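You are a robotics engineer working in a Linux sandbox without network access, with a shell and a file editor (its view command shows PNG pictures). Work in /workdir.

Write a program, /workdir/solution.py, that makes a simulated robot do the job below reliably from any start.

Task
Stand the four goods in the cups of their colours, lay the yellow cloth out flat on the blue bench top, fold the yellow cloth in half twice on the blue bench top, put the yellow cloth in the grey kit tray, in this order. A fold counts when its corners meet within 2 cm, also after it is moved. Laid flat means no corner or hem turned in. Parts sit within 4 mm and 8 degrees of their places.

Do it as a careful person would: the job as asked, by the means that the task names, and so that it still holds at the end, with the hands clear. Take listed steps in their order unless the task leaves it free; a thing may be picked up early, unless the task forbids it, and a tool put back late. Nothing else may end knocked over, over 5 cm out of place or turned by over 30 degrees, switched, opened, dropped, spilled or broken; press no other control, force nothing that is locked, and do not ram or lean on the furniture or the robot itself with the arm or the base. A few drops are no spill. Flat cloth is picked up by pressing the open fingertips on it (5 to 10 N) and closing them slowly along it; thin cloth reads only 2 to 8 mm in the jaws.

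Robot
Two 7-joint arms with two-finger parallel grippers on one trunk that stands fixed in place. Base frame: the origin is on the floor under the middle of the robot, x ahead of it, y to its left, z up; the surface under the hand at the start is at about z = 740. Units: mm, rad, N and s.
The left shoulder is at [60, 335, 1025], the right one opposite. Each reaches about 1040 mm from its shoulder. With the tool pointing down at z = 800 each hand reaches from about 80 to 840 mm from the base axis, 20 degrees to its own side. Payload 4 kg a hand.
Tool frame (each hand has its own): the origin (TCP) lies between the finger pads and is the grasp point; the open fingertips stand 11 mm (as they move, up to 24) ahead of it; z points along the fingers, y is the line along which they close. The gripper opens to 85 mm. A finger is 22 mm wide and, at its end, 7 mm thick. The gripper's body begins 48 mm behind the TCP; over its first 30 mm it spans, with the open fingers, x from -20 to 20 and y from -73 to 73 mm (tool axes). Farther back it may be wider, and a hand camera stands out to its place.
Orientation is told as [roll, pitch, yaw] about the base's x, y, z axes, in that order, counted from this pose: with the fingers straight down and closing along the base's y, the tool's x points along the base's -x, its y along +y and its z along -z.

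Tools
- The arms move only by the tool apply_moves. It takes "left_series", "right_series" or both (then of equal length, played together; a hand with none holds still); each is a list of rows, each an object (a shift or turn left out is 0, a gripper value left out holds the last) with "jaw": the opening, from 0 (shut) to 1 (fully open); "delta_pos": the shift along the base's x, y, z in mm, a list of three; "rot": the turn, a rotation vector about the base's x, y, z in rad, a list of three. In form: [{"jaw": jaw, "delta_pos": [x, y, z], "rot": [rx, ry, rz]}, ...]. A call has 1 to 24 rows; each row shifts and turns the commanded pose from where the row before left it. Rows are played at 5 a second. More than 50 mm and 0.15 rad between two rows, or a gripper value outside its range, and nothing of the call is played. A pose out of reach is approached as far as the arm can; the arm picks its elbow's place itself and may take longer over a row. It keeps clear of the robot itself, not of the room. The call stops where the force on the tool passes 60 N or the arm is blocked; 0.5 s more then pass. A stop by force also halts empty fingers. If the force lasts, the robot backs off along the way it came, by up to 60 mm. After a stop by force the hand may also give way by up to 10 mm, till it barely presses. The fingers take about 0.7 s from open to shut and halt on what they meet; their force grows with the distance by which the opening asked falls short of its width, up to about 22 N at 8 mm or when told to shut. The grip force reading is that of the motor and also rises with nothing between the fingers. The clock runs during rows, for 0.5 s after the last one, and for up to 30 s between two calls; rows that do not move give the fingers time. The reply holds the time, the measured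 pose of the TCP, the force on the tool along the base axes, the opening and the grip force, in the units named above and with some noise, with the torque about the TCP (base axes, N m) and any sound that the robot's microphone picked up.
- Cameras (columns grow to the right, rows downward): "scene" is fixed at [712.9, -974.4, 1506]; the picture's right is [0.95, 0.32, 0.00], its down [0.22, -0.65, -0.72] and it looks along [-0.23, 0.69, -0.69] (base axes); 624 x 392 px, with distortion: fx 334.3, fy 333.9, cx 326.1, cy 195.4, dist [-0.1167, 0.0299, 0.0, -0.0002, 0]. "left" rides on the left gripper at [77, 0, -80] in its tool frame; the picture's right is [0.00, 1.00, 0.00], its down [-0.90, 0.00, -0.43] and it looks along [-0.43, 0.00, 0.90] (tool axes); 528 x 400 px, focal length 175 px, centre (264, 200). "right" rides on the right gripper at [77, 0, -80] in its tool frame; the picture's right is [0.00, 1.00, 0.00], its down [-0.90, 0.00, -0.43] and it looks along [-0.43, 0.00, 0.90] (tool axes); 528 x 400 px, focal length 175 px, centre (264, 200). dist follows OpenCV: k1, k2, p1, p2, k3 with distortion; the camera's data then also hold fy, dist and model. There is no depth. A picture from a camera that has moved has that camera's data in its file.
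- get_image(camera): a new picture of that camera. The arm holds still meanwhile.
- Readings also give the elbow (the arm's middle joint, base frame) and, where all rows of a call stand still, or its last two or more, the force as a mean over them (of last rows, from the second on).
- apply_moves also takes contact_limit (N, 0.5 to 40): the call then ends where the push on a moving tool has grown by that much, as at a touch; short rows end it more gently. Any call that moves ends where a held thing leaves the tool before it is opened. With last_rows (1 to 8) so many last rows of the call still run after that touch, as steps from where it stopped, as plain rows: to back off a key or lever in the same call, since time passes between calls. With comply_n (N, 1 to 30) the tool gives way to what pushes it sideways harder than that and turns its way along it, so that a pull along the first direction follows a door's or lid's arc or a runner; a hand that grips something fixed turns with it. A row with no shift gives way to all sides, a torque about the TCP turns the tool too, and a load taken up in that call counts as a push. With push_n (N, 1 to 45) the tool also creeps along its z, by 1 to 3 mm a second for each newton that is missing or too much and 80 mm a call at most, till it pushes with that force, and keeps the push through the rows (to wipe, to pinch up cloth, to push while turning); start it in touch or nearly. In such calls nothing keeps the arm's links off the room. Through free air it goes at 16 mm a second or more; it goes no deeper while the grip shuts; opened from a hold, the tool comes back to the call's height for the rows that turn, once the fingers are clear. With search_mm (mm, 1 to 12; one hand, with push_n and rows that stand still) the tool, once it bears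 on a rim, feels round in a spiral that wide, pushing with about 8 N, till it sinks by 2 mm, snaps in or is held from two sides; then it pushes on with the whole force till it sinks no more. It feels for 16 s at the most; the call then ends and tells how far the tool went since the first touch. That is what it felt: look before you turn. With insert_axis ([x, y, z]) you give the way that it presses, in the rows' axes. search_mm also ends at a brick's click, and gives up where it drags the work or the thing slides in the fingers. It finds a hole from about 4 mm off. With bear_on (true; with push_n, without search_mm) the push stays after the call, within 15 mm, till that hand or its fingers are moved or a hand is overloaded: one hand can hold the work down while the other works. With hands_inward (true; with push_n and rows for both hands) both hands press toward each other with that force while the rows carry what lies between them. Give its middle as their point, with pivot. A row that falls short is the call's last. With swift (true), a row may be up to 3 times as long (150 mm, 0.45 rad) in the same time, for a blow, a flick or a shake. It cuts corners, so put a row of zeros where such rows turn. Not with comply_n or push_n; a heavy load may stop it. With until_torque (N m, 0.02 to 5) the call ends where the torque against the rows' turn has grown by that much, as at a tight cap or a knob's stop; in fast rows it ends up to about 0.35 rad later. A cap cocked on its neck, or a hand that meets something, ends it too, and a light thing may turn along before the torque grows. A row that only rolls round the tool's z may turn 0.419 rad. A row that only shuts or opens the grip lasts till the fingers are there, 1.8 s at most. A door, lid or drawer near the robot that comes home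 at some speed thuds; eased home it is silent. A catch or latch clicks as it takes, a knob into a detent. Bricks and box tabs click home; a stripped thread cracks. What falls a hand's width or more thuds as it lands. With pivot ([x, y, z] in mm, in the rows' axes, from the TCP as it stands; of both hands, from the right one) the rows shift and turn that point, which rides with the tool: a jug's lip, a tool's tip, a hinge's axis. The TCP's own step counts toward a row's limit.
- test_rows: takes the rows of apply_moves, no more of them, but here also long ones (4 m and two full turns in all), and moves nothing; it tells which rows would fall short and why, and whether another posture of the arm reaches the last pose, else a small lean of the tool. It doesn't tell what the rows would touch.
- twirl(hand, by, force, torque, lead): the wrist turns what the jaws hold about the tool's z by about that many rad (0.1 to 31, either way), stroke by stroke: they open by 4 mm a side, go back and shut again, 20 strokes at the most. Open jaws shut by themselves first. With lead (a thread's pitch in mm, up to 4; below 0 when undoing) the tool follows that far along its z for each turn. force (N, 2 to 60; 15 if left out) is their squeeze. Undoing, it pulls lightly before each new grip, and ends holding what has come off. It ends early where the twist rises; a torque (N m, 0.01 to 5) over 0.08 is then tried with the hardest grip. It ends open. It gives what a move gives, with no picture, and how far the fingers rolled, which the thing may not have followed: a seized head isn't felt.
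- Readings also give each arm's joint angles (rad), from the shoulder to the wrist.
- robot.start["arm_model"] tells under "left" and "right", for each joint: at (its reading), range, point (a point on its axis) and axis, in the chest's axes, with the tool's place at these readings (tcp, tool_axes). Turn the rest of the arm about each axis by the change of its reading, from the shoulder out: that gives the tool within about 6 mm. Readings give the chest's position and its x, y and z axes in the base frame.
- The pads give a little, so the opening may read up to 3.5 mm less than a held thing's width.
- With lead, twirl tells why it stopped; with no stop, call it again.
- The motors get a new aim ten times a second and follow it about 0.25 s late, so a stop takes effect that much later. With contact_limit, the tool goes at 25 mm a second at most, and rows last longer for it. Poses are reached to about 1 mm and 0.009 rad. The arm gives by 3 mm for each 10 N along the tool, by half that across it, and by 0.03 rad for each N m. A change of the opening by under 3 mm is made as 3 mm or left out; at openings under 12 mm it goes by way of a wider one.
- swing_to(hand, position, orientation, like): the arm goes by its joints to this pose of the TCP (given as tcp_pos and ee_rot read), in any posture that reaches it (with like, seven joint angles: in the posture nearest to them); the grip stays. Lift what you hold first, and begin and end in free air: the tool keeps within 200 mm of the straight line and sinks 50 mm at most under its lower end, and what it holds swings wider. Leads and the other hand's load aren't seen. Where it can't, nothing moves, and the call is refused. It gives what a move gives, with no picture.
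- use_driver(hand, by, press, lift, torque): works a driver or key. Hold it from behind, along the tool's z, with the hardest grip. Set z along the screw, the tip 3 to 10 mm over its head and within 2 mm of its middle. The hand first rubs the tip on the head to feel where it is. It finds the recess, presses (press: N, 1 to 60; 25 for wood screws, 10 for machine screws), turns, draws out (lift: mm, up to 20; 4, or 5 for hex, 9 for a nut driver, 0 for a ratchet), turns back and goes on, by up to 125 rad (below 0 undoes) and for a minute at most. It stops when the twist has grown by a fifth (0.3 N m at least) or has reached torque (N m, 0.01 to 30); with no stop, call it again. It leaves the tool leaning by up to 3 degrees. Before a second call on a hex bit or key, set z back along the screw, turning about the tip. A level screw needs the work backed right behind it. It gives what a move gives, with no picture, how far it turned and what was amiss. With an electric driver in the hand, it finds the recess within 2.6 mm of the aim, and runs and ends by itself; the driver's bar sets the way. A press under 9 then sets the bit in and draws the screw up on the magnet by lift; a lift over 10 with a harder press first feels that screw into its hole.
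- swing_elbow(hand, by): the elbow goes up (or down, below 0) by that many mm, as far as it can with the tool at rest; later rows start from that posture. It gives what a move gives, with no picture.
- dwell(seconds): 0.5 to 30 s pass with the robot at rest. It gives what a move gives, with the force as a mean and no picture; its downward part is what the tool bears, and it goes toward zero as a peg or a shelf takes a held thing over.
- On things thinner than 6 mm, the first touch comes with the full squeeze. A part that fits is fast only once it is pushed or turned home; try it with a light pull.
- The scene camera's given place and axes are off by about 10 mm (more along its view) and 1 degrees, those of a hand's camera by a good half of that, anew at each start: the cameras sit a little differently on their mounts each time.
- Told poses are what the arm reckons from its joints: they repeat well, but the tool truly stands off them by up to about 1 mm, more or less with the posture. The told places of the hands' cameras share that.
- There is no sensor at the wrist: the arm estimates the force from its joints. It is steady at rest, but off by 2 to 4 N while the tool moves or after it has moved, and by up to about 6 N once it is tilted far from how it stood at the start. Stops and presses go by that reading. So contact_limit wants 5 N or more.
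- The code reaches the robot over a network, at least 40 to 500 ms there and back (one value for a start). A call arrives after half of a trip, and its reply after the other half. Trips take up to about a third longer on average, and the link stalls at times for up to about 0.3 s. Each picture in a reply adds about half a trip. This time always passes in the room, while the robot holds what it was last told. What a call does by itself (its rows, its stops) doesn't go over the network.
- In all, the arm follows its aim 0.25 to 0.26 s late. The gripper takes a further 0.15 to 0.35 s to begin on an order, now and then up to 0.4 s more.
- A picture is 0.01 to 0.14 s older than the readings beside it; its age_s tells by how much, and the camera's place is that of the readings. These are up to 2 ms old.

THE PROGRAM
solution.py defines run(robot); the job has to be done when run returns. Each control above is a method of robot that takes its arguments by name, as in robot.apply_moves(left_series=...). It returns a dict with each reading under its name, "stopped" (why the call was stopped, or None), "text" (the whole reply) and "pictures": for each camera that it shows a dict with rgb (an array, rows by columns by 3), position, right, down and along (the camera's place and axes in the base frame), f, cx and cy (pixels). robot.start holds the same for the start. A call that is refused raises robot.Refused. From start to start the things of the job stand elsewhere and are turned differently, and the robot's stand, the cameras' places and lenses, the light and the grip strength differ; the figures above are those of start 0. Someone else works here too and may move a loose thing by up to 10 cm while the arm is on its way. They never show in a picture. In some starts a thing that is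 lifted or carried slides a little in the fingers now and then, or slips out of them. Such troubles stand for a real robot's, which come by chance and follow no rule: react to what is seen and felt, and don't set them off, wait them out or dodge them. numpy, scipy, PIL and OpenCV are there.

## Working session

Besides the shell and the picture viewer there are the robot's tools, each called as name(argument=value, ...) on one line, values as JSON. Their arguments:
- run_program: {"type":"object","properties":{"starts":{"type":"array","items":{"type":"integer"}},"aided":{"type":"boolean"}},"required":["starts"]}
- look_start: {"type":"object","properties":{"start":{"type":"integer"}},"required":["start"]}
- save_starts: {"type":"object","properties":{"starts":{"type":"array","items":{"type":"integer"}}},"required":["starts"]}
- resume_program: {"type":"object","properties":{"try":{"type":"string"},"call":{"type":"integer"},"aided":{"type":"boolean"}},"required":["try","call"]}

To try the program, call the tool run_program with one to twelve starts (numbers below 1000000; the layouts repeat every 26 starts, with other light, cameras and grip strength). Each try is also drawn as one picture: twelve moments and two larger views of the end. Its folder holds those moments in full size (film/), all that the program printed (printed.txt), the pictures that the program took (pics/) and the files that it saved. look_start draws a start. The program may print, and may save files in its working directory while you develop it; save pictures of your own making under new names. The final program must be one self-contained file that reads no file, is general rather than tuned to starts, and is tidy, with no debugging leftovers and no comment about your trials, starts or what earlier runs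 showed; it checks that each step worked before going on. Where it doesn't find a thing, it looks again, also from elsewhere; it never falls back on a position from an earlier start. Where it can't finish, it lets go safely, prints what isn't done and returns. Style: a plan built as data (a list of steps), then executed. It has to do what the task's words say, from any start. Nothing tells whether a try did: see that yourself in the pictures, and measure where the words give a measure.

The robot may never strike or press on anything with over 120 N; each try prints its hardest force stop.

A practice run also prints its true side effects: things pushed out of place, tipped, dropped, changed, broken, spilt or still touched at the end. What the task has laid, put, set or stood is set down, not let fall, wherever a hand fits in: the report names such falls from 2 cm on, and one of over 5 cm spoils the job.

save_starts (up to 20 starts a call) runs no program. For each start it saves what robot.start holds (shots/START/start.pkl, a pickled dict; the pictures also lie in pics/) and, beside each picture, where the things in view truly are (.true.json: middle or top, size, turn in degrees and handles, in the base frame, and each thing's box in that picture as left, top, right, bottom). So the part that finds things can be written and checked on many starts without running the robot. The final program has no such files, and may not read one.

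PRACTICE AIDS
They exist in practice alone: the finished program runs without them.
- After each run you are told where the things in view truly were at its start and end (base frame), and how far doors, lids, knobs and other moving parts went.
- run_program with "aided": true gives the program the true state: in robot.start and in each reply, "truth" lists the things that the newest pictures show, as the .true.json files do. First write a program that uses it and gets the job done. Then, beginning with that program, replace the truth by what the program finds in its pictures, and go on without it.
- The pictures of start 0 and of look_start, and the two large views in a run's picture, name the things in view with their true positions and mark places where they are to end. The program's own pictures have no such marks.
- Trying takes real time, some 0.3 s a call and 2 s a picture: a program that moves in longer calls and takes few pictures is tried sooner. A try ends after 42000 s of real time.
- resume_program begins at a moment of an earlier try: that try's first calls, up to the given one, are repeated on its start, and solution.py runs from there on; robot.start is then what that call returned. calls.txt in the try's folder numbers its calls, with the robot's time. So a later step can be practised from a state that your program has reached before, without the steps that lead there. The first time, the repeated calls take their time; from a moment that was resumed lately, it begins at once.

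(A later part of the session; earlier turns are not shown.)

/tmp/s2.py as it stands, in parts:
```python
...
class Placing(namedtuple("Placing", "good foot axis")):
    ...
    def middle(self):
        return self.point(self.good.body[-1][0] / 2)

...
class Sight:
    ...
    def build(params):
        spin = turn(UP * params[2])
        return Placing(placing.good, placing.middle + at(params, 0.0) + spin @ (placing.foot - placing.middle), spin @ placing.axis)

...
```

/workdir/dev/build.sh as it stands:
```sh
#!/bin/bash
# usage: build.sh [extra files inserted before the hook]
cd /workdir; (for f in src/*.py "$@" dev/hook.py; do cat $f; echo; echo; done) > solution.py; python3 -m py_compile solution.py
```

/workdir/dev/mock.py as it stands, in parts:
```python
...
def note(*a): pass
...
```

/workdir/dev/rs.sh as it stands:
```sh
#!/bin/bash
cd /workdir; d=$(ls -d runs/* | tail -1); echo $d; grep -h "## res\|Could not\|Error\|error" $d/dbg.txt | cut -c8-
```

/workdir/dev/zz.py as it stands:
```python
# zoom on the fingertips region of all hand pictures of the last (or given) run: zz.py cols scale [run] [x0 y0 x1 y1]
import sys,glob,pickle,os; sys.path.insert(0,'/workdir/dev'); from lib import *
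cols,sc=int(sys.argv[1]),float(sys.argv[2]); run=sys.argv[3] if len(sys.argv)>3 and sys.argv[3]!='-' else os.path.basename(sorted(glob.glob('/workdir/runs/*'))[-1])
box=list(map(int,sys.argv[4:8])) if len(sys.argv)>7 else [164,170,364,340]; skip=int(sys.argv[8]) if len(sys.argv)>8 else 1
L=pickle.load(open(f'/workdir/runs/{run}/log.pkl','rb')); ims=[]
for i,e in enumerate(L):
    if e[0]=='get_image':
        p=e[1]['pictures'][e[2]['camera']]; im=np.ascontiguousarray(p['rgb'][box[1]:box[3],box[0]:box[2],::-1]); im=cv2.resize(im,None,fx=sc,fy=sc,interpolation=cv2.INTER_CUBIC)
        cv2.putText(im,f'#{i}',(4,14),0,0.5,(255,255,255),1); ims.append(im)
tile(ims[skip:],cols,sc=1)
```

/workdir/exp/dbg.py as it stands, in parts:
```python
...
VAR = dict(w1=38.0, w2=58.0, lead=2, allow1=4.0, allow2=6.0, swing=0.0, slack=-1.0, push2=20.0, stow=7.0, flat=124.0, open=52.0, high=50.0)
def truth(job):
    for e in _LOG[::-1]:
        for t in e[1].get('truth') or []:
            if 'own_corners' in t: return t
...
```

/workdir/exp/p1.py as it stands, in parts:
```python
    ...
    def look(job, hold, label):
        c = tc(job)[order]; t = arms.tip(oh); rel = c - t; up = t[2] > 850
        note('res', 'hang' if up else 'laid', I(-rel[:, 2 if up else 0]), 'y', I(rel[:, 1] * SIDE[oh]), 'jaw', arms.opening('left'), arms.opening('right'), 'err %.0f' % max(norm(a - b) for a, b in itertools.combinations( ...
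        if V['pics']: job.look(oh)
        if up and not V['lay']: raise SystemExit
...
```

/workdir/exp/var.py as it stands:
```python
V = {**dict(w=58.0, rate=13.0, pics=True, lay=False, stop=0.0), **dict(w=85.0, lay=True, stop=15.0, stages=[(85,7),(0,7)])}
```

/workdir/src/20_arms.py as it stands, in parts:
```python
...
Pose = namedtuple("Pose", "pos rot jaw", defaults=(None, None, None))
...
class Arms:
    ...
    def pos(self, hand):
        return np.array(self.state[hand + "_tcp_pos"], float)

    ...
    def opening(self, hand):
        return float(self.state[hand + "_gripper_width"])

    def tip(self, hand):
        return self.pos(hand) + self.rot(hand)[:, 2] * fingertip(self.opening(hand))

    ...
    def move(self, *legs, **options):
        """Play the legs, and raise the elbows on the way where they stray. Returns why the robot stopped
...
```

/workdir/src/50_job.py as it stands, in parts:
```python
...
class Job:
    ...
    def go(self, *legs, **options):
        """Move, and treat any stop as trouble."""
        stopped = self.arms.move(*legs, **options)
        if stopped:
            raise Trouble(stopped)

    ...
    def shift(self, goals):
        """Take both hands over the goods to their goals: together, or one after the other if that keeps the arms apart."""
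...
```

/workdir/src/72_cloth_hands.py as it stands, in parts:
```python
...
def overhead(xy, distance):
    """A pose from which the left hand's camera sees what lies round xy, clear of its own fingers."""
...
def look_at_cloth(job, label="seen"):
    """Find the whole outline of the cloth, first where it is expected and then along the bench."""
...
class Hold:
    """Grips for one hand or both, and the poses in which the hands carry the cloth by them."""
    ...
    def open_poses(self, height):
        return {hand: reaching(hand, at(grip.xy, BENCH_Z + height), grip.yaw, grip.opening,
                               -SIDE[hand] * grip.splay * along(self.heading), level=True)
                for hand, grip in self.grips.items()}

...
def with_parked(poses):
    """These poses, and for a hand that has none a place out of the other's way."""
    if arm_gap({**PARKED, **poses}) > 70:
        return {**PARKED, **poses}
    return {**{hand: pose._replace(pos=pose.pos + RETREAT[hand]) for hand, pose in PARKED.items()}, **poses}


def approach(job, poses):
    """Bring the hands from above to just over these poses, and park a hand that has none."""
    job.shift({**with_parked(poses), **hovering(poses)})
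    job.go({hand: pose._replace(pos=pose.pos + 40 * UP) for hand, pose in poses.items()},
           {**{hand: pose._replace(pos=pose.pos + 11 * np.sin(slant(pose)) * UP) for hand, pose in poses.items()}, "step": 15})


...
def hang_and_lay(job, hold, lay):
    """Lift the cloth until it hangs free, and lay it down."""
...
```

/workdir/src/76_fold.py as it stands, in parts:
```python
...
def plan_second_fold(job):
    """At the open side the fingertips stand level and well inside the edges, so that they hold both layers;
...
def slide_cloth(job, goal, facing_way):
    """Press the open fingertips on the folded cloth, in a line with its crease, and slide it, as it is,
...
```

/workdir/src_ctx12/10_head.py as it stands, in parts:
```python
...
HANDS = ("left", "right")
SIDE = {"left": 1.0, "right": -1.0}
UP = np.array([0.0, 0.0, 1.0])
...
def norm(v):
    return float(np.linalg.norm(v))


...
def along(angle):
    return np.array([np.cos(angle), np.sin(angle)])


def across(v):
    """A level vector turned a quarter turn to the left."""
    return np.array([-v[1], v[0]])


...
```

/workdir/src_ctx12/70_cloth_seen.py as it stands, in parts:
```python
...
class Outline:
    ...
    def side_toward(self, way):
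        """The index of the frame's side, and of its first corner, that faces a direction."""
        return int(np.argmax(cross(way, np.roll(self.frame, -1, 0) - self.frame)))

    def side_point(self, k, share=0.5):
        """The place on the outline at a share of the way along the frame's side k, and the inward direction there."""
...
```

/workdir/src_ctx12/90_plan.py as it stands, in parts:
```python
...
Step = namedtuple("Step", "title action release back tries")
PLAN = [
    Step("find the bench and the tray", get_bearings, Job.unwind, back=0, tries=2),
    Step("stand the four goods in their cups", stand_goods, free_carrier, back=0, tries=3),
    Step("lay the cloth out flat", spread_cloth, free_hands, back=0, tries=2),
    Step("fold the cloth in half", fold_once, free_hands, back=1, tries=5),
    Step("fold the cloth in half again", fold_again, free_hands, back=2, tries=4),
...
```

View /workdir/view/a.png

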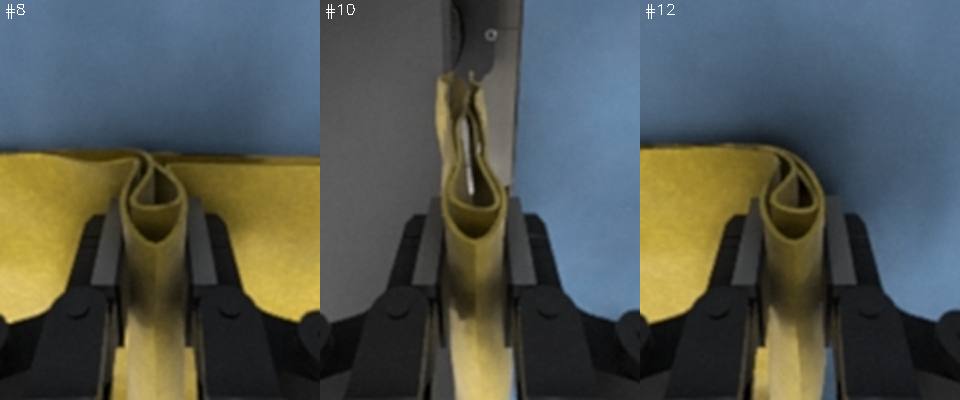

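```bash
cd /workdir; cat > exp/r9.py <<'E'
_EXTRA = dict(cloth_place=np.array([530.0, 95.0]), missed_folds=0, crease=None, load=None, upset=set(), overhang=False)
VAR.update(allow1=16.0)
def turn_it(job):
    slide_cloth(job, np.array([min(job.bench.near + 240, 600), job.cloth.middle[1]]), np.array([0.0, np.copysign(1.0, job.crease[1])]))
    note('res crease', job.crease)
    xy = job.cloth.side_point(job.cloth.side_toward(-job.crease))[0]
    job.shift(with_parked({'left': overhead(xy, 200)})); job.look('left')
PLAN[:] = [Step('look', look_at_cloth, free_hands, 0, 1), PLAN[3]._replace(tries=1), Step('turn', turn_it, free_hands, 0, 1)]
E
dev/build.sh exp/dbg.py exp/state.py exp/r9.py; grep -n "^17[0-5] " runs/055_start103/dbg.txt | cut -c1-150; sed -n 1,133p src/70_cloth_seen.py
```

```text
250:170 t323.0 mv5  l[376, 260, 909] w0.0 F[0, -1, 0] e315 
251:171 t325.4 mv8  l[504, 89, 1080] w85.0 F[0, 0, -2] e261 r[460, -451, 950] w85.0 F[1, -1, 1] e-391 
252:172 get_image {'camera': 'left'}
254:173 t328.4 mv8  l[377, 249, 900] w85.0 F[-1, 0, 0] e323 r[459, -450, 950] w85.0 F[0, 0, 2] e-391 
255:174 get_image {'camera': 'left'}
262:175 t332.6 mv13  l[538, 270, 914] w38.5 F[-2, 2, 1] e275 r[525, -78, 913] w38.5 F[-1, -1, 0] e-267 
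# ---------------------------------------------------------------- the cloth's outline

CLOTH = 315.0    # side of the square cloth
SPACING = 2.0    # between the points of an outline


def cross(a, b):
    return a[..., 0] * b[..., 1] - a[..., 1] * b[..., 0]


class Outline:
    """The cloth's silhouette on a level surface, as evenly spaced points that run anticlockwise."""

    def __init__(self, points):
        points = gaussian_filter1d(points, 0.8, axis=0, mode="wrap")
        area = cross(points, np.roll(points, -1, 0)).sum() / 2
        loop = np.r_[points, points[:1]][::int(np.sign(area))]
        run = np.r_[0, np.cumsum(np.linalg.norm(np.diff(loop, axis=0), axis=1))]
        self.points = np.stack([np.interp(np.arange(0, run[-1], SPACING), run, loop[:, k]) for k in (0, 1)], 1)
        self.area = abs(float(area))
        moments = cv2.moments(self.points.astype(np.float32))
        self.middle = np.array([moments["m10"], moments["m01"]]) / moments["m00"]

    @property
    def spread(self):
        """The share of the cloth's full area that it covers."""
        return self.area / CLOTH ** 2

    def angles(self, arm):
        """The inner angle at every point, between the points that far before and after it."""
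        steps = int(arm / SPACING)
        before, after = (np.roll(self.points, shift, 0) - self.points for shift in (steps, -steps))
        return np.arctan2(cross(after, before), (after * before).sum(1)) % (2 * np.pi)

    @cached_property
    def corners(self):
        """Indices of the points where the outline bends sharply outward."""
        angles = (self.angles(10.0) + self.angles(24.0) + self.angles(44.0)) / 3
        return np.flatnonzero((angles == minimum_filter1d(angles, 17, mode="wrap")) & (angles < 2.5))

    def between(self, first, last):
        """The points from one index on to another."""
        return self.points[(first + np.arange((last - first) % len(self.points) + 1)) % len(self.points)]

    def depth(self, xy):
        """How far a point lies inside the outline."""
        return cv2.pointPolygonTest(self.points.astype(np.float32), tuple(map(float, xy)), True)

    @cached_property
    def frame(self):
        """The four corners, anticlockwise, of the quadrilateral whose sides fit the outline best."""
        corners = cv2.boxPoints(cv2.minAreaRect(self.points.astype(np.float32))).astype(float)
        corners = corners[::int(np.sign(cross(corners[1] - corners[0], corners[2] - corners[1])))]
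        for _ in range(3):
            sides = np.roll(corners, -1, 0) - corners
            offsets = self.points[:, None] - corners
            nearest = np.abs(cross(sides, offsets) / np.linalg.norm(sides, axis=1)).argmin(1)
            shares = (offsets * sides).sum(2) / (sides ** 2).sum(1)
            lines = []
            for k in range(4):
                points = self.points[(nearest == k) & (np.abs(shares[:, k] - 0.5) < 0.42)]
                points = points if len(points) > 5 else corners[[k, (k + 1) % 4]]
                lines.append(cv2.fitLine(points.astype(np.float32), cv2.DIST_L1, 0, 0.01, 0.01).reshape(2, 2))
            if any(abs(cross(lines[k - 1][0], lines[k][0])) < 0.5 for k in range(4)):
                break
            corners = np.array([p + u * cross(q - p, v) / cross(u, v)
                                for (u, p), (v, q) in zip(lines[-1:] + lines, lines)], float)
        return corners

    @property
    def sides(self):
        return np.linalg.norm(np.roll(self.frame, -1, 0) - self.frame, axis=1)

    @property
    def corner_gaps(self):
        """How far the outline stays from each corner of its frame."""
        return np.linalg.norm(self.points[:, None] - self.frame, axis=2).min(0)

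    def corner_toward(self, way):
        """The index of the frame's corner that lies farthest in a direction."""
        return int(np.argmax(self.frame @ way))

    def side_toward(self, way):
        """The index of the frame's side, and of its first corner, that faces a direction."""
        return int(np.argmax(cross(way, np.roll(self.frame, -1, 0) - self.frame)))

    def side_point(self, k, share=0.5):
        """The place on the outline at a share of the way along the frame's side k, and the inward direction there."""
        a, b, c, d = np.roll(self.frame, -k, 0)
        point = a + share * (b - a)
        inward = unit(d + share * (c - d) - point)
        offsets = self.points - point
        close = (np.abs(cross(offsets, inward)) < 30) & (offsets @ inward < 60)
        return point + inward * (np.median(offsets[close] @ inward) if close.any() else 0.0), inward

    @property
    def raggedness(self):
        """The greatest distance from the outline to its frame."""
        frame = self.frame.astype(np.float32)
        return max(abs(cv2.pointPolygonTest(frame, tuple(point), True)) for point in self.points)


def trace_cloth(view, level=BENCH_Z + 2):
    """The outline of the largest yellow patch in a picture (or None), and whether all of it shows."""
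    count, labels, stats, _ = cv2.connectedComponentsWithStats(cv2.morphologyEx(view.mask("yellow"), cv2.MORPH_CLOSE, disc(1)))
    if count < 2 or stats[1:, cv2.CC_STAT_AREA].max() < 300:
        return None, False
    patch = (labels == 1 + stats[1:, cv2.CC_STAT_AREA].argmax()).astype(np.uint8)
    pixels, normals = view.outline(patch)
    if len(pixels) < 30:
        return None, False
    beyond = pixels + 4 * normals
    fingers = (sample(view.hsv[..., 1], beyond) < 0.2) & (beyond[:, 1] > 0.55 * view.size[1])
    whole = view.inside(cv2.findNonZero(patch)[:, 0], 5).all() and fingers.sum() < 4
    return Outline(view.on_level(pixels, level)), bool(whole)


def bluntness(view, outline, k):
    """How far the cloth's border in a close picture stays from where the edges at the outline's corner k would meet."""
    corner = outline.frame[k]
    points = view.on_level(view.outline(view.mask("yellow"))[0], BENCH_Z + 2)
    points = points[np.linalg.norm(points - corner, axis=1) < 90]
    lines = []
    for j in (1, -1):
        edge = unit(outline.frame[(k + j) % 4] - corner)
        near = points[(np.abs((points - corner) @ edge - 36) < 20) & (np.abs(cross(edge, points - corner)) < 14)]
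        if len(near) < 10:
            return max(outline.corner_gaps[k], 12.0)
        lines.append((np.median(cross(edge, near - corner)), edge))
    offsets, edges = zip(*lines)
    meeting = corner + np.linalg.solve([across(edge) for edge in edges], offsets)
    outward = -unit(edges[0] + edges[1])
    return float(((meeting - points) @ outward).min())
```

resume_program(try="055_start103", call=174, aided=true)

```text
start 103: the program ran to its end; ended at 358 s after 8 calls; force stops 0; side effects: none; picture: runs/060_start103/film.png
truly, at the start (base frame, mm): teal spray bottle middle [426.0, -55.0, 794.0], turned -140.0 degrees; orange keyboard brush middle [329.0, -99.0, 779.0], turned 132.0 degrees; red air blower middle [557.0, -50.0, 796.0], turned -161.0 degrees; purple swab tube middle [594.0, -117.0, 786.0], turned -71.0 degrees; yellow cloth middle [474.0, 126.0, 760.0], its own corners [[427.0, 109.0, 741.0], [503.0, 40.0, 741.0], [518.0, 88.0, 787.0], [533.0, 276.0, 743.0]], 26% lying open; blue bench top top [505.0, -5.0, 740.0], turned -90.0 degrees; grey kit tray top [379.0, -295.0, 744.0], turned -90.0 degrees; grey kit tray middle [415.0, -295.0, 755.0], turned -90.0 degrees
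truly, at the end (base frame, mm): teal spray bottle middle [522.0, -216.0, 798.0], turned -163.0 degrees; orange keyboard brush middle [521.0, -267.0, 783.0], turned 98.0 degrees; red air blower middle [521.0, -321.0, 800.0], turned 171.0 degrees; purple swab tube middle [522.0, -377.0, 790.0], turned -133.0 degrees; yellow cloth middle [533.0, 97.0, 742.0], its own corners [[377.0, -50.0, 741.0], [399.0, 261.0, 746.0], [688.0, 252.0, 741.0], [678.0, -64.0, 742.0]], 94% lying open; blue bench top top [505.0, -5.0, 740.0], turned -90.0 degrees; grey kit tray top [379.0, -295.0, 744.0], turned -90.0 degrees; grey kit tray middle [415.0, -295.0, 755.0], turned -90.0 degrees; red scrap tray middle [485.0, -770.0, 754.0], turned -90.0 degrees
```

```bash
cd /workdir; cut -c1-230 runs/060_start103/dbg.txt; sed -n 252,262p runs/055_start103/dbg.txt | cut -c1-200
```

```text
## state of 055_start103 [0]
1 t331.2 mv8  l[495, 95, 1080] w85.0 F[1, 1, -1] e265 r[459, -449, 951] w85.0 F[0, -1, 2] e-392 
2 get_image {'camera': 'left'}
## seen call 2 [[370, -53, 741], [381, 260, 746], [697, 247, 741], [683, -68, 742]] [313, 316, 315, 313, 444, 446] open 1.00 top 749.00
## Done: look.
    comfort 18.58
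## hold 2 {'left': [530.6, 240.6, -1.61, 38.0], 'right': [518.7, -48.8, 4.67, 38.0]} span 289.64 lay [384.77  10.  ] [ 1. -0.] 197 fold slack 0.00 drag
3 t335.2 mv13  l[531, 271, 913] w38.5 F[0, -1, -1] e287 r[520, -78, 913] w38.5 F[-1, -3, 2] e-268 
4 t337.2 mv6  l[530, 240, 768] w38.5 F[-1, 2, 0] e253 r[518, -49, 768] w38.5 F[-1, -1, 1] e-223 
5 t349.7 mv6 {'push_n': 7.0} l[531, 240, 766] w3.8 F[-3, -1, 8] e254 r[518, -48, 765] w0.0 F[-2, 0, 6] e-222 
    pinched [3.8, 0.0] [741, 741]
6 t353.1 mv7  l[530, 241, 832] w50.4 F[-2, 3, -2] e259 r[519, -50, 832] w50.0 F[0, -1, -1] e-239 
## Could not fold the cloth in half: the fingers missed the cloth.
7 t354.9 mv4  l[530, 240, 896] w45.1 F[0, -1, -3] e266 r[518, -50, 896] w44.8 F[-1, -1, 0] e-250 
8 t358.3 mv13  l[471, 360, 950] w85.0 F[-2, 1, 1] e359 r[460, -450, 949] w84.7 F[-1, -1, 1] e-390 
## Not done: fold the cloth in half; turn.
wall 60 cpu 1
172 get_image {'camera': 'left'}
## seen call 172 [[370, -53, 741], [381, 260, 746], [697, 247, 741], [683, -68, 742]] [313, 316, 315, 313, 444, 446] open 1.00 top 749.00
173 t328.4 mv8  l[377, 249, 900] w85.0 F[-1, 0, 0] e323 r[459, -450, 950] w85.0 F[0, 0, 2] e-391 
174 get_image {'camera': 'left'}
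## corner 174 3 1.54
    square? 1.00 [315.37 314.09 315.52 313.61] [4.41 2.96 2.56 0.45] 2.56
    comfort 24.87
## Done: lay the cloth out flat.
    comfort 24.87
## hold 174 {'left': [536.8, 240.2, -1.61, 38.0], 'right': [524.5, -49.0, 4.67, 38.0]} span 289.47 lay [384.77   0.  ] [ 1. -0.] 197 fold slack 0.00 drag
175 t332.6 mv13  l[538, 270, 914] w38.5 F[-2, 2, 1] e275 r[525, -78, 913] w38.5 F[-1, -1, 0] e-267 
```

```bash
cd /workdir; cat > exp/p2.py <<'E'
# fold-2 pinch, crease-side hand first
_EXTRA = dict(cloth_place=np.array([450.0, 0.0]), missed_folds=0, crease=np.array([0.15, -0.99]), load=None, upset=set(), overhang=False)
def tc(job): return np.array(truth(job)['own_corners'], float)
def I(x): return ' '.join('%3.0f' % v for v in x)
def close(job, hand, w, push, end=0.0):
    arms = job.arms; rows = int(np.ceil((w - end) / V['rate']))
    arms.move(*({hand: Pose(None, None, w + (end - w) * min(k / rows, 1))} for k in range(rows + 3)), push_n=push)
def experiment(job):
    look_at_cloth(job); arms = job.arms
    VAR.update(w2=V['w'], allow2=V['allow'])
    _, hold, lay = plan_second_fold(job)
    c = tc(job); fwd = -across(along(hold.heading)); side = (c[:, :2] - hold.middle) @ fwd
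    order = sorted(range(4), key=lambda k: (side[k] < 0, c[k, 2] * (1 if side[k] < 0 else -1))); c0 = c[order]
    oh = min(HANDS, key=lambda h: norm(c0[:, :2].mean(0) - hold.grips[h].xy)); ch = HANDS[oh == 'left']
    hold.grips[ch] = hold.grips[ch]._replace(opening=V['wb'])
    def tell(label):
        note('res', label, 'jaw', arms.opening(oh), arms.opening(ch), 'drawn', I((c0 - tc(job)[order])[:, :2] @ fwd * [1, 1, -1, -1]))
        if V['pics']: job.look(oh)
    note('res pre', I(np.abs((c0[:, :2] - hold.grips[oh].xy) @ fwd)))
    approach(job, hold.open_poses(5))
    if V['pin']: job.go({oh: Pose(), 'rows': 2}, push_n=V['push'], bear_on=True)
    close(job, ch, V['wb'], V['pushb'])
    low = arms.pos(ch); job.go({ch: Pose(low + V['lift'] * UP), 'step': 15}, {}); tell('B up')
    if V['mid']: close(job, oh, V['w'], V['push'], V['mid']); tell('A half')
    close(job, oh, V['mid'] or V['w'], V['push'], V['stop']); tell('A shut')
    job.go({ch: Pose(low + 12 * UP), oh: Pose(arms.pos(oh) + 12 * UP), 'step': 15}, {}); tell('level')
    hold = Hold({hand: grip._replace(xy=job.arms.tip(hand)[:2]) for hand, grip in hold.grips.items()}); hold.slack = V['slack']
    def look(job, hold, label):
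        c = tc(job)[order]; t = arms.tip(oh); rel = c - t; up = t[2] > 850
        note('res', 'hang' if up else 'laid', I(-rel[:, 2 if up else 0]), 'y', I(rel[:, 1] * SIDE[oh]), 'jaw', arms.opening(oh), arms.opening(ch), 'err %.0f' % max(norm(a - b) for a, b in itertools.combinations(c, 2)))
        if V['pics'] and up: job.look(oh)
    globals()['debug_look'] = look; globals()['holding'] = lambda job: HANDS
    _poses = hold.poses
    hold.poses = lambda *a: {h: p._replace(jaw=None) for h, p in _poses(*a).items()}
    hang_and_lay(job, hold, lay)
PLAN[:] = [Step('exp', experiment, free_hands, 0, 1)]
E
cat > dev/vp2.sh <<'E'
#!/bin/bash
cd /workdir; echo "V = {**dict(w=58.0, wb=58.0, push=7.0, pushb=7.0, lift=30.0, pin=False, mid=0, stop=0.0, allow=0.0, slack=0.0, rate=13.0, pics=True), **dict($1)}" > exp/var.py; dev/build.sh exp/dbg.py exp/state.py exp/var.py exp/p2.py
E
chmod +x dev/vp2.sh; dev/vp2.sh "mid=25.0"
```

```text
(no output)
```

resume_program(try="055_start103", call=192, aided=true)

```text
start 103: the program ran to its end; ended at 424 s after 16 calls; force stops 0; side effects: ck cloth is still touched; picture: runs/061_start103/film.png
truly, at the start (base frame, mm): teal spray bottle middle [426.0, -55.0, 794.0], turned -140.0 degrees; orange keyboard brush middle [329.0, -99.0, 779.0], turned 132.0 degrees; red air blower middle [557.0, -50.0, 796.0], turned -161.0 degrees; purple swab tube middle [594.0, -117.0, 786.0], turned -71.0 degrees; yellow cloth middle [474.0, 126.0, 760.0], its own corners [[427.0, 109.0, 741.0], [503.0, 40.0, 741.0], [518.0, 88.0, 787.0], [533.0, 276.0, 743.0]], 26% lying open; blue bench top top [505.0, -5.0, 740.0], turned -90.0 degrees; grey kit tray top [379.0, -295.0, 744.0], turned -90.0 degrees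; grey kit tray middle [415.0, -295.0, 755.0], turned -90.0 degrees
truly, at the end (base frame, mm): teal spray bottle middle [522.0, -216.0, 798.0], turned -163.0 degrees; orange keyboard brush middle [521.0, -267.0, 783.0], turned 98.0 degrees; red air blower middle [521.0, -321.0, 800.0], turned 171.0 degrees; purple swab tube middle [522.0, -377.0, 790.0], turned -133.0 degrees; yellow cloth middle [322.0, 6.0, 746.0], its own corners [[263.0, 88.0, 744.0], [257.0, 82.0, 742.0], [241.0, 73.0, 742.0], [261.0, 90.0, 741.0]], 23% lying open; blue bench top top [505.0, -5.0, 740.0], turned -90.0 degrees; grey kit tray top [379.0, -295.0, 744.0], turned -90.0 degrees; grey kit tray middle [415.0, -295.0, 755.0], turned -90.0 degrees
```

```bash
cd /workdir; dev/rs.sh; python3 dev/zz.py 5 1.6 - 184 130 344 340 1
```

```text
runs/061_start103
pre 154 157 156 155
B up jaw 58.10 3.50 drawn   3   2   7   9
A half jaw 25.20 3.50 drawn  14  14  24  25
A shut jaw 4.90 3.50 drawn  33  20  37  39
level jaw 4.50 3.50 drawn  34  21  38  40
hang 126 144 118 113 y  20  10  34  32 jaw 4.50 3.50 err 38
laid 118 134 114 112 y  26  17  34  32 jaw 4.90 3.80 err 27
```

View /workdir/view/a.png

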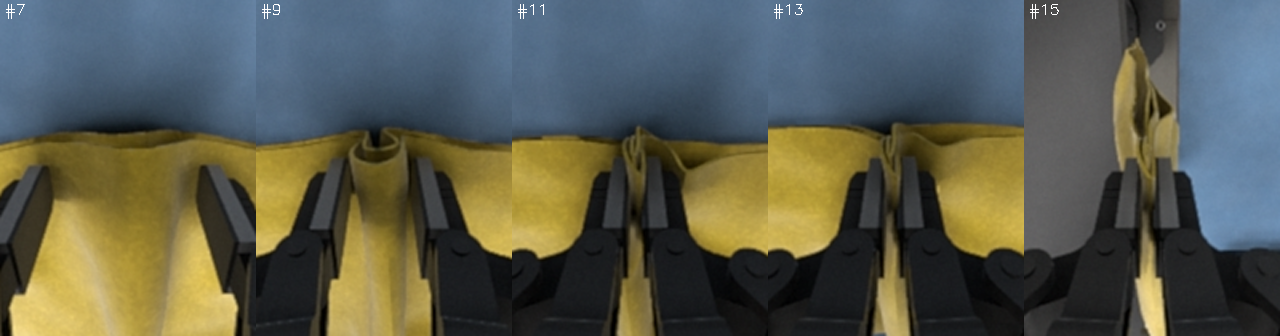

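```bash
cd /workdir; wc -l src/*.py; ls exp dev
```

```text
    65 src/10_head.py
   221 src/20_arms.py
   124 src/30_views.py
   186 src/40_scene.py
   168 src/45_goods_seen.py
   198 src/50_job.py
   106 src/60_goods.py
   166 src/62_goods_plan.py
   229 src/64_goods_move.py
   133 src/70_cloth_seen.py
   283 src/72_cloth_hands.py
   157 src/73_smooth.py
   179 src/74_spread.py
   124 src/76_fold.py
    43 src/90_plan.py
  2382 total
dev:
base0.py
build.sh
cal0.py
cal1.py
col0.py
crop.py
cstat.py
e_pic.pkl
e_tcp.pkl
fix005.pkl
folds.py
hook.py
ik.pkl
ik2.py
ikdata.py
ikfit.py
layouts.pkl
lib.py
lim.py
mkstate.py
mock.py
mont.py
pics.py
pleats.py
prof0.py
res.sh
rs.sh
seq.py
show.py
side.py
story.py
sum.sh
summ.py
t48.py
t49.py
t50.py
t51.py
t52.py
t53.py
t54.py
t55.py
t56.py
t57.py
t58.py
t59.py
t60.py
t61.py
t62.py
t63.py
t64.py
t65.py
t66.py
t67.py
t_blunt.py
t_cal.py
t_catch.py
t_comf.py
t_fallen.py
t_flat.py
t_hang.py
t_hang2.py
t_hover.py
t_kind.py
t_loc.py
t_match.py
t_out.py
t_pic.py
t_plan.py
t_pleat.py
t_policy.py
t_prof.py
t_sag.py
t_seat.py
t_slide.py
t_stage.py
t_stroke.py
t_tilt.py
t_tr.py
tile.py
tops.py
tr.py
var.sh
vd.sh
vp.sh
vp1.sh
vp2.sh
vs.sh
worst.py
zoom.py
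zz.py

exp:
base.py
d1.py
dbg.py
e1.py
f2.py
m1.py
m2.py
m3.py
m4.py
m5.py
m6.py
p1.py
p2.py
pic.py
r0.py
r1.py
r2.py
r3.py
r4.py
r5.py
r6.py
r7.py
r8.py
r9.py
s1.py
s2.py
state.py
v1.py
v2.py
v3.py
v4.py
v5.py
v6.py
v7.py
var.py
```

```bash
cd /workdir; cat src/76_fold.py
```

```text
# ---------------------------------------------------------------- folding the cloth and stowing it

def plan_fold(job, grips, width, swing, allowance):
    """The lift by grips at both ends of the new crease, or None if the arms cannot make it. The half that comes
    to lie below has the longer way round the bend at the fingers, and gets the allowance for it."""
    length = (CLOTH - grips[0].opening) / 2 + 15
    hold, lay, comfort = best_hold(job, grips, lambda hold: plan_drags(job, hold.span, width, length, (15,), (swing,)))
    debug("comfort", comfort)
    shift = allowance / 2 * across(along(hold.heading))
    hold = Hold({hand: grip._replace(xy=grip.xy + shift) for hand, grip in hold.grips.items()})
    return Lift("fold", hold, lay) if comfort >= 0 else None


def plan_first_fold(job):
    """Swung round at the end, the cloth lies right for both hands at the next fold."""
    sides = np.roll(job.cloth.frame, -1, 0) - job.cloth.frame
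    grips = side_grips(job.cloth, int(abs(sides[0, 1]) > abs(sides[1, 1])), 0.5, 12.0, min(VAR["w1"] + 20 * job.missed_folds, 78.0))
    return next(filter(None, (plan_fold(job, grips, CLOTH, swing, VAR["allow1"]) for swing in (VAR["swing"], 0.0))), None)


def plan_second_fold(job):
    """At the open side the fingertips stand level and well inside the edges, so that they hold both layers;
    the hand at the first crease leans out of the way."""
    grips = []
    for way, inset, splay, delay in ((-job.crease, 25.0, 0.0, VAR["lead"]), (job.crease, 17.0, 0.33, 0)):
        point, inward = job.cloth.side_point(job.cloth.side_toward(way))
        grips.append(Grip(point + inset * inward, heading(inward), VAR["w2"], splay=splay, delay=delay))
    return plan_fold(job, grips, CLOTH / 2, 0.0, VAR["allow2"])


def has_size(outline, length, width):
    sides = np.sort(outline.sides)
    debug("size?", outline.spread, outline.sides, outline.corner_gaps, outline.raggedness)
    return np.abs(sides - [width, width, length, length]).max() < 25


def fold(job, lift, push, flop, length, width):
    """Lift the cloth so that it hangs in two equal halves, lay it down like that, and check its new size.
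    The fingers leave a ridge along the crease, unless they flop it over as they open."""
    if not lift:
        raise Trouble("the cloth lies out of reach")
    _, hold, lay = lift
    debug_hold(hold, lay)
    if not pinch(job, hold, push):
        job.missed_folds += 1
        raise Trouble("the fingers missed the cloth")
    # The fingertips slide a little as they press; any pull between them would draw the inner layer out.
    hold = Hold({hand: grip._replace(xy=job.arms.tip(hand)[:2]) for hand, grip in hold.grips.items()})
    hold.slack = VAR["slack"] * (push > LIGHT_PUSH)
    hang_and_lay(job, hold, lay)
    open_hands(job, {hand: 28 * flop * lay.direction for hand in HANDS}, 50.0 if flop else 30.0)
    job.go({hand: Pose(job.arms.pos(hand) + at(SIDE[hand] * 50 * along(lay.heading), 50.0)) for hand in HANDS})
    job.cloth_place, job.crease = lay.end - 55 * lay.direction, lay.direction
    look_at_cloth(job, "folded")
    if not has_size(job.cloth, length, width):
        raise Trouble("the fold is uneven")


def fold_once(job):
    fold(job, plan_first_fold(job), LIGHT_PUSH, True, CLOTH, CLOTH / 2)


def fold_again(job):
    lift = plan_second_fold(job)
    if not lift:
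        place = np.array([min(job.bench.near + 240, 600), job.cloth.middle[1]])
        slide_cloth(job, place, np.array([0.0, np.copysign(1.0, job.crease[1])]))
        lift = plan_second_fold(job)
    fold(job, lift, VAR["push2"], False, CLOTH / 2, CLOTH / 2 - 12)


def slide_cloth(job, goal, facing_way):
    """Press the open fingertips on the folded cloth, in a line with its crease, and slide it, as it is,
    until its middle is at the goal and its crease faces this way."""
    outline = job.cloth
    angle = wrap(heading(facing_way) - heading(job.crease))
    options = [[reaching(hand, at(xy, BENCH_Z + 7), heading(job.crease) + flip + by, JAW_MAX, level=True)
                for xy, by in ((outline.middle, 0), (goal, angle))] + [hand] for hand in HANDS for flip in (0, np.pi)]
    first, last, hand = max(options, key=lambda option: min(
        roll_room(option[2], option[:2]), 3 * clearance(job, option[:2]), 60 + 10 * SIDE[option[2]]) - 400 * sum(map(slant, option[:2])))
    approach(job, {hand: first})
    job.go({hand: Pose(), "rows": 3}, push_n=5.0)
    job.go({hand: Pose(last.pos + job.arms.pos(hand) - first.pos, last.rot), "step": 15}, push_n=5.0)
    job.go({hand: Pose(job.arms.pos(hand) + 60 * UP)})
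    job.cloth_place = goal
    look_at_cloth(job, "turned")
    job.crease = job.cloth.side_point(job.cloth.side_toward(-along(heading(job.crease) + 0.8 * angle)))[1]


def stow_cloth(job):
    """Slide the folded cloth beside the tray, take it by the ridge along its crease and draw it over the wall into the bay."""
    job.go({"left": PARKED["left"]})
    find_tray(job)
    bay, entry = job.tray.point(CLOTH_BAY, 0), along(job.tray.yaw - np.pi / 2)
    ahead, left = job.tray.local(job.cloth.middle)
    if left < 200 and ahead < -TRAY_HALF[0]:
        slide_cloth(job, job.tray.point(min(ahead, -260.0), 250), job.crease)
    for _ in range(3):
        if job.crease @ entry < 0.99 or norm(job.cloth.middle - bay + 250 * entry) > 25:
            slide_cloth(job, bay - 250 * entry, entry)
    stow_moves(job, bay, entry)


def stow_moves(job, bay, entry):
    tail, ahead = job.cloth.side_point(job.cloth.side_toward(-entry))
    flat, opening = VAR["flat"], VAR["open"]
    hold = Hold({CARRIER: Grip(tail + (flat + opening / 2) * ahead, heading(ahead) + np.pi / 2, opening, -opening / 2 * ahead)})
    debug_hold(hold, Lay([Stop(bay, 0, 0)], entry, False), "stow")
    if not pinch(job, hold, VAR["stow"]):
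        raise Trouble("the fingers missed the cloth")
    debug_look(job, hold, "pinched")
    end, high = flat - CLOTH / 4 + 6, VAR["high"]
    way = [(hold.middle + 12 * entry, 18, 15)]
    way += [(bay + ahead * entry, height, step) for ahead, height, step in ((-135, high, 20), (-75, high, 20), (end - 15, 24, 20), (end, 15, 10))]
    job.go(*({CARRIER: reaching(CARRIER, at(xy, BENCH_Z + height), job.tray.yaw), "step": step} for xy, height, step in way), {})
    debug_look(job, hold, "towed")
    open_hands(job, {CARRIER: 17 * entry}, 30.0)
    job.cloth, whole = trace_cloth(job.look_from(CARRIER, viewpoint(CARRIER, bay, 930.0, facing(CARRIER, bay, 0.5))), TRAY_FLOOR_Z + 5)
    debug_tell(job, "stowed", job.cloth)
    if not job.cloth or job.tray.distance(job.cloth.points).max() > 0:
        raise Trouble("the cloth is not all in the tray")
    job.cloth_place = job.cloth.middle
    if not has_size(job.cloth, CLOTH / 2, CLOTH / 2):
        raise Trouble("the folds have shifted")
```

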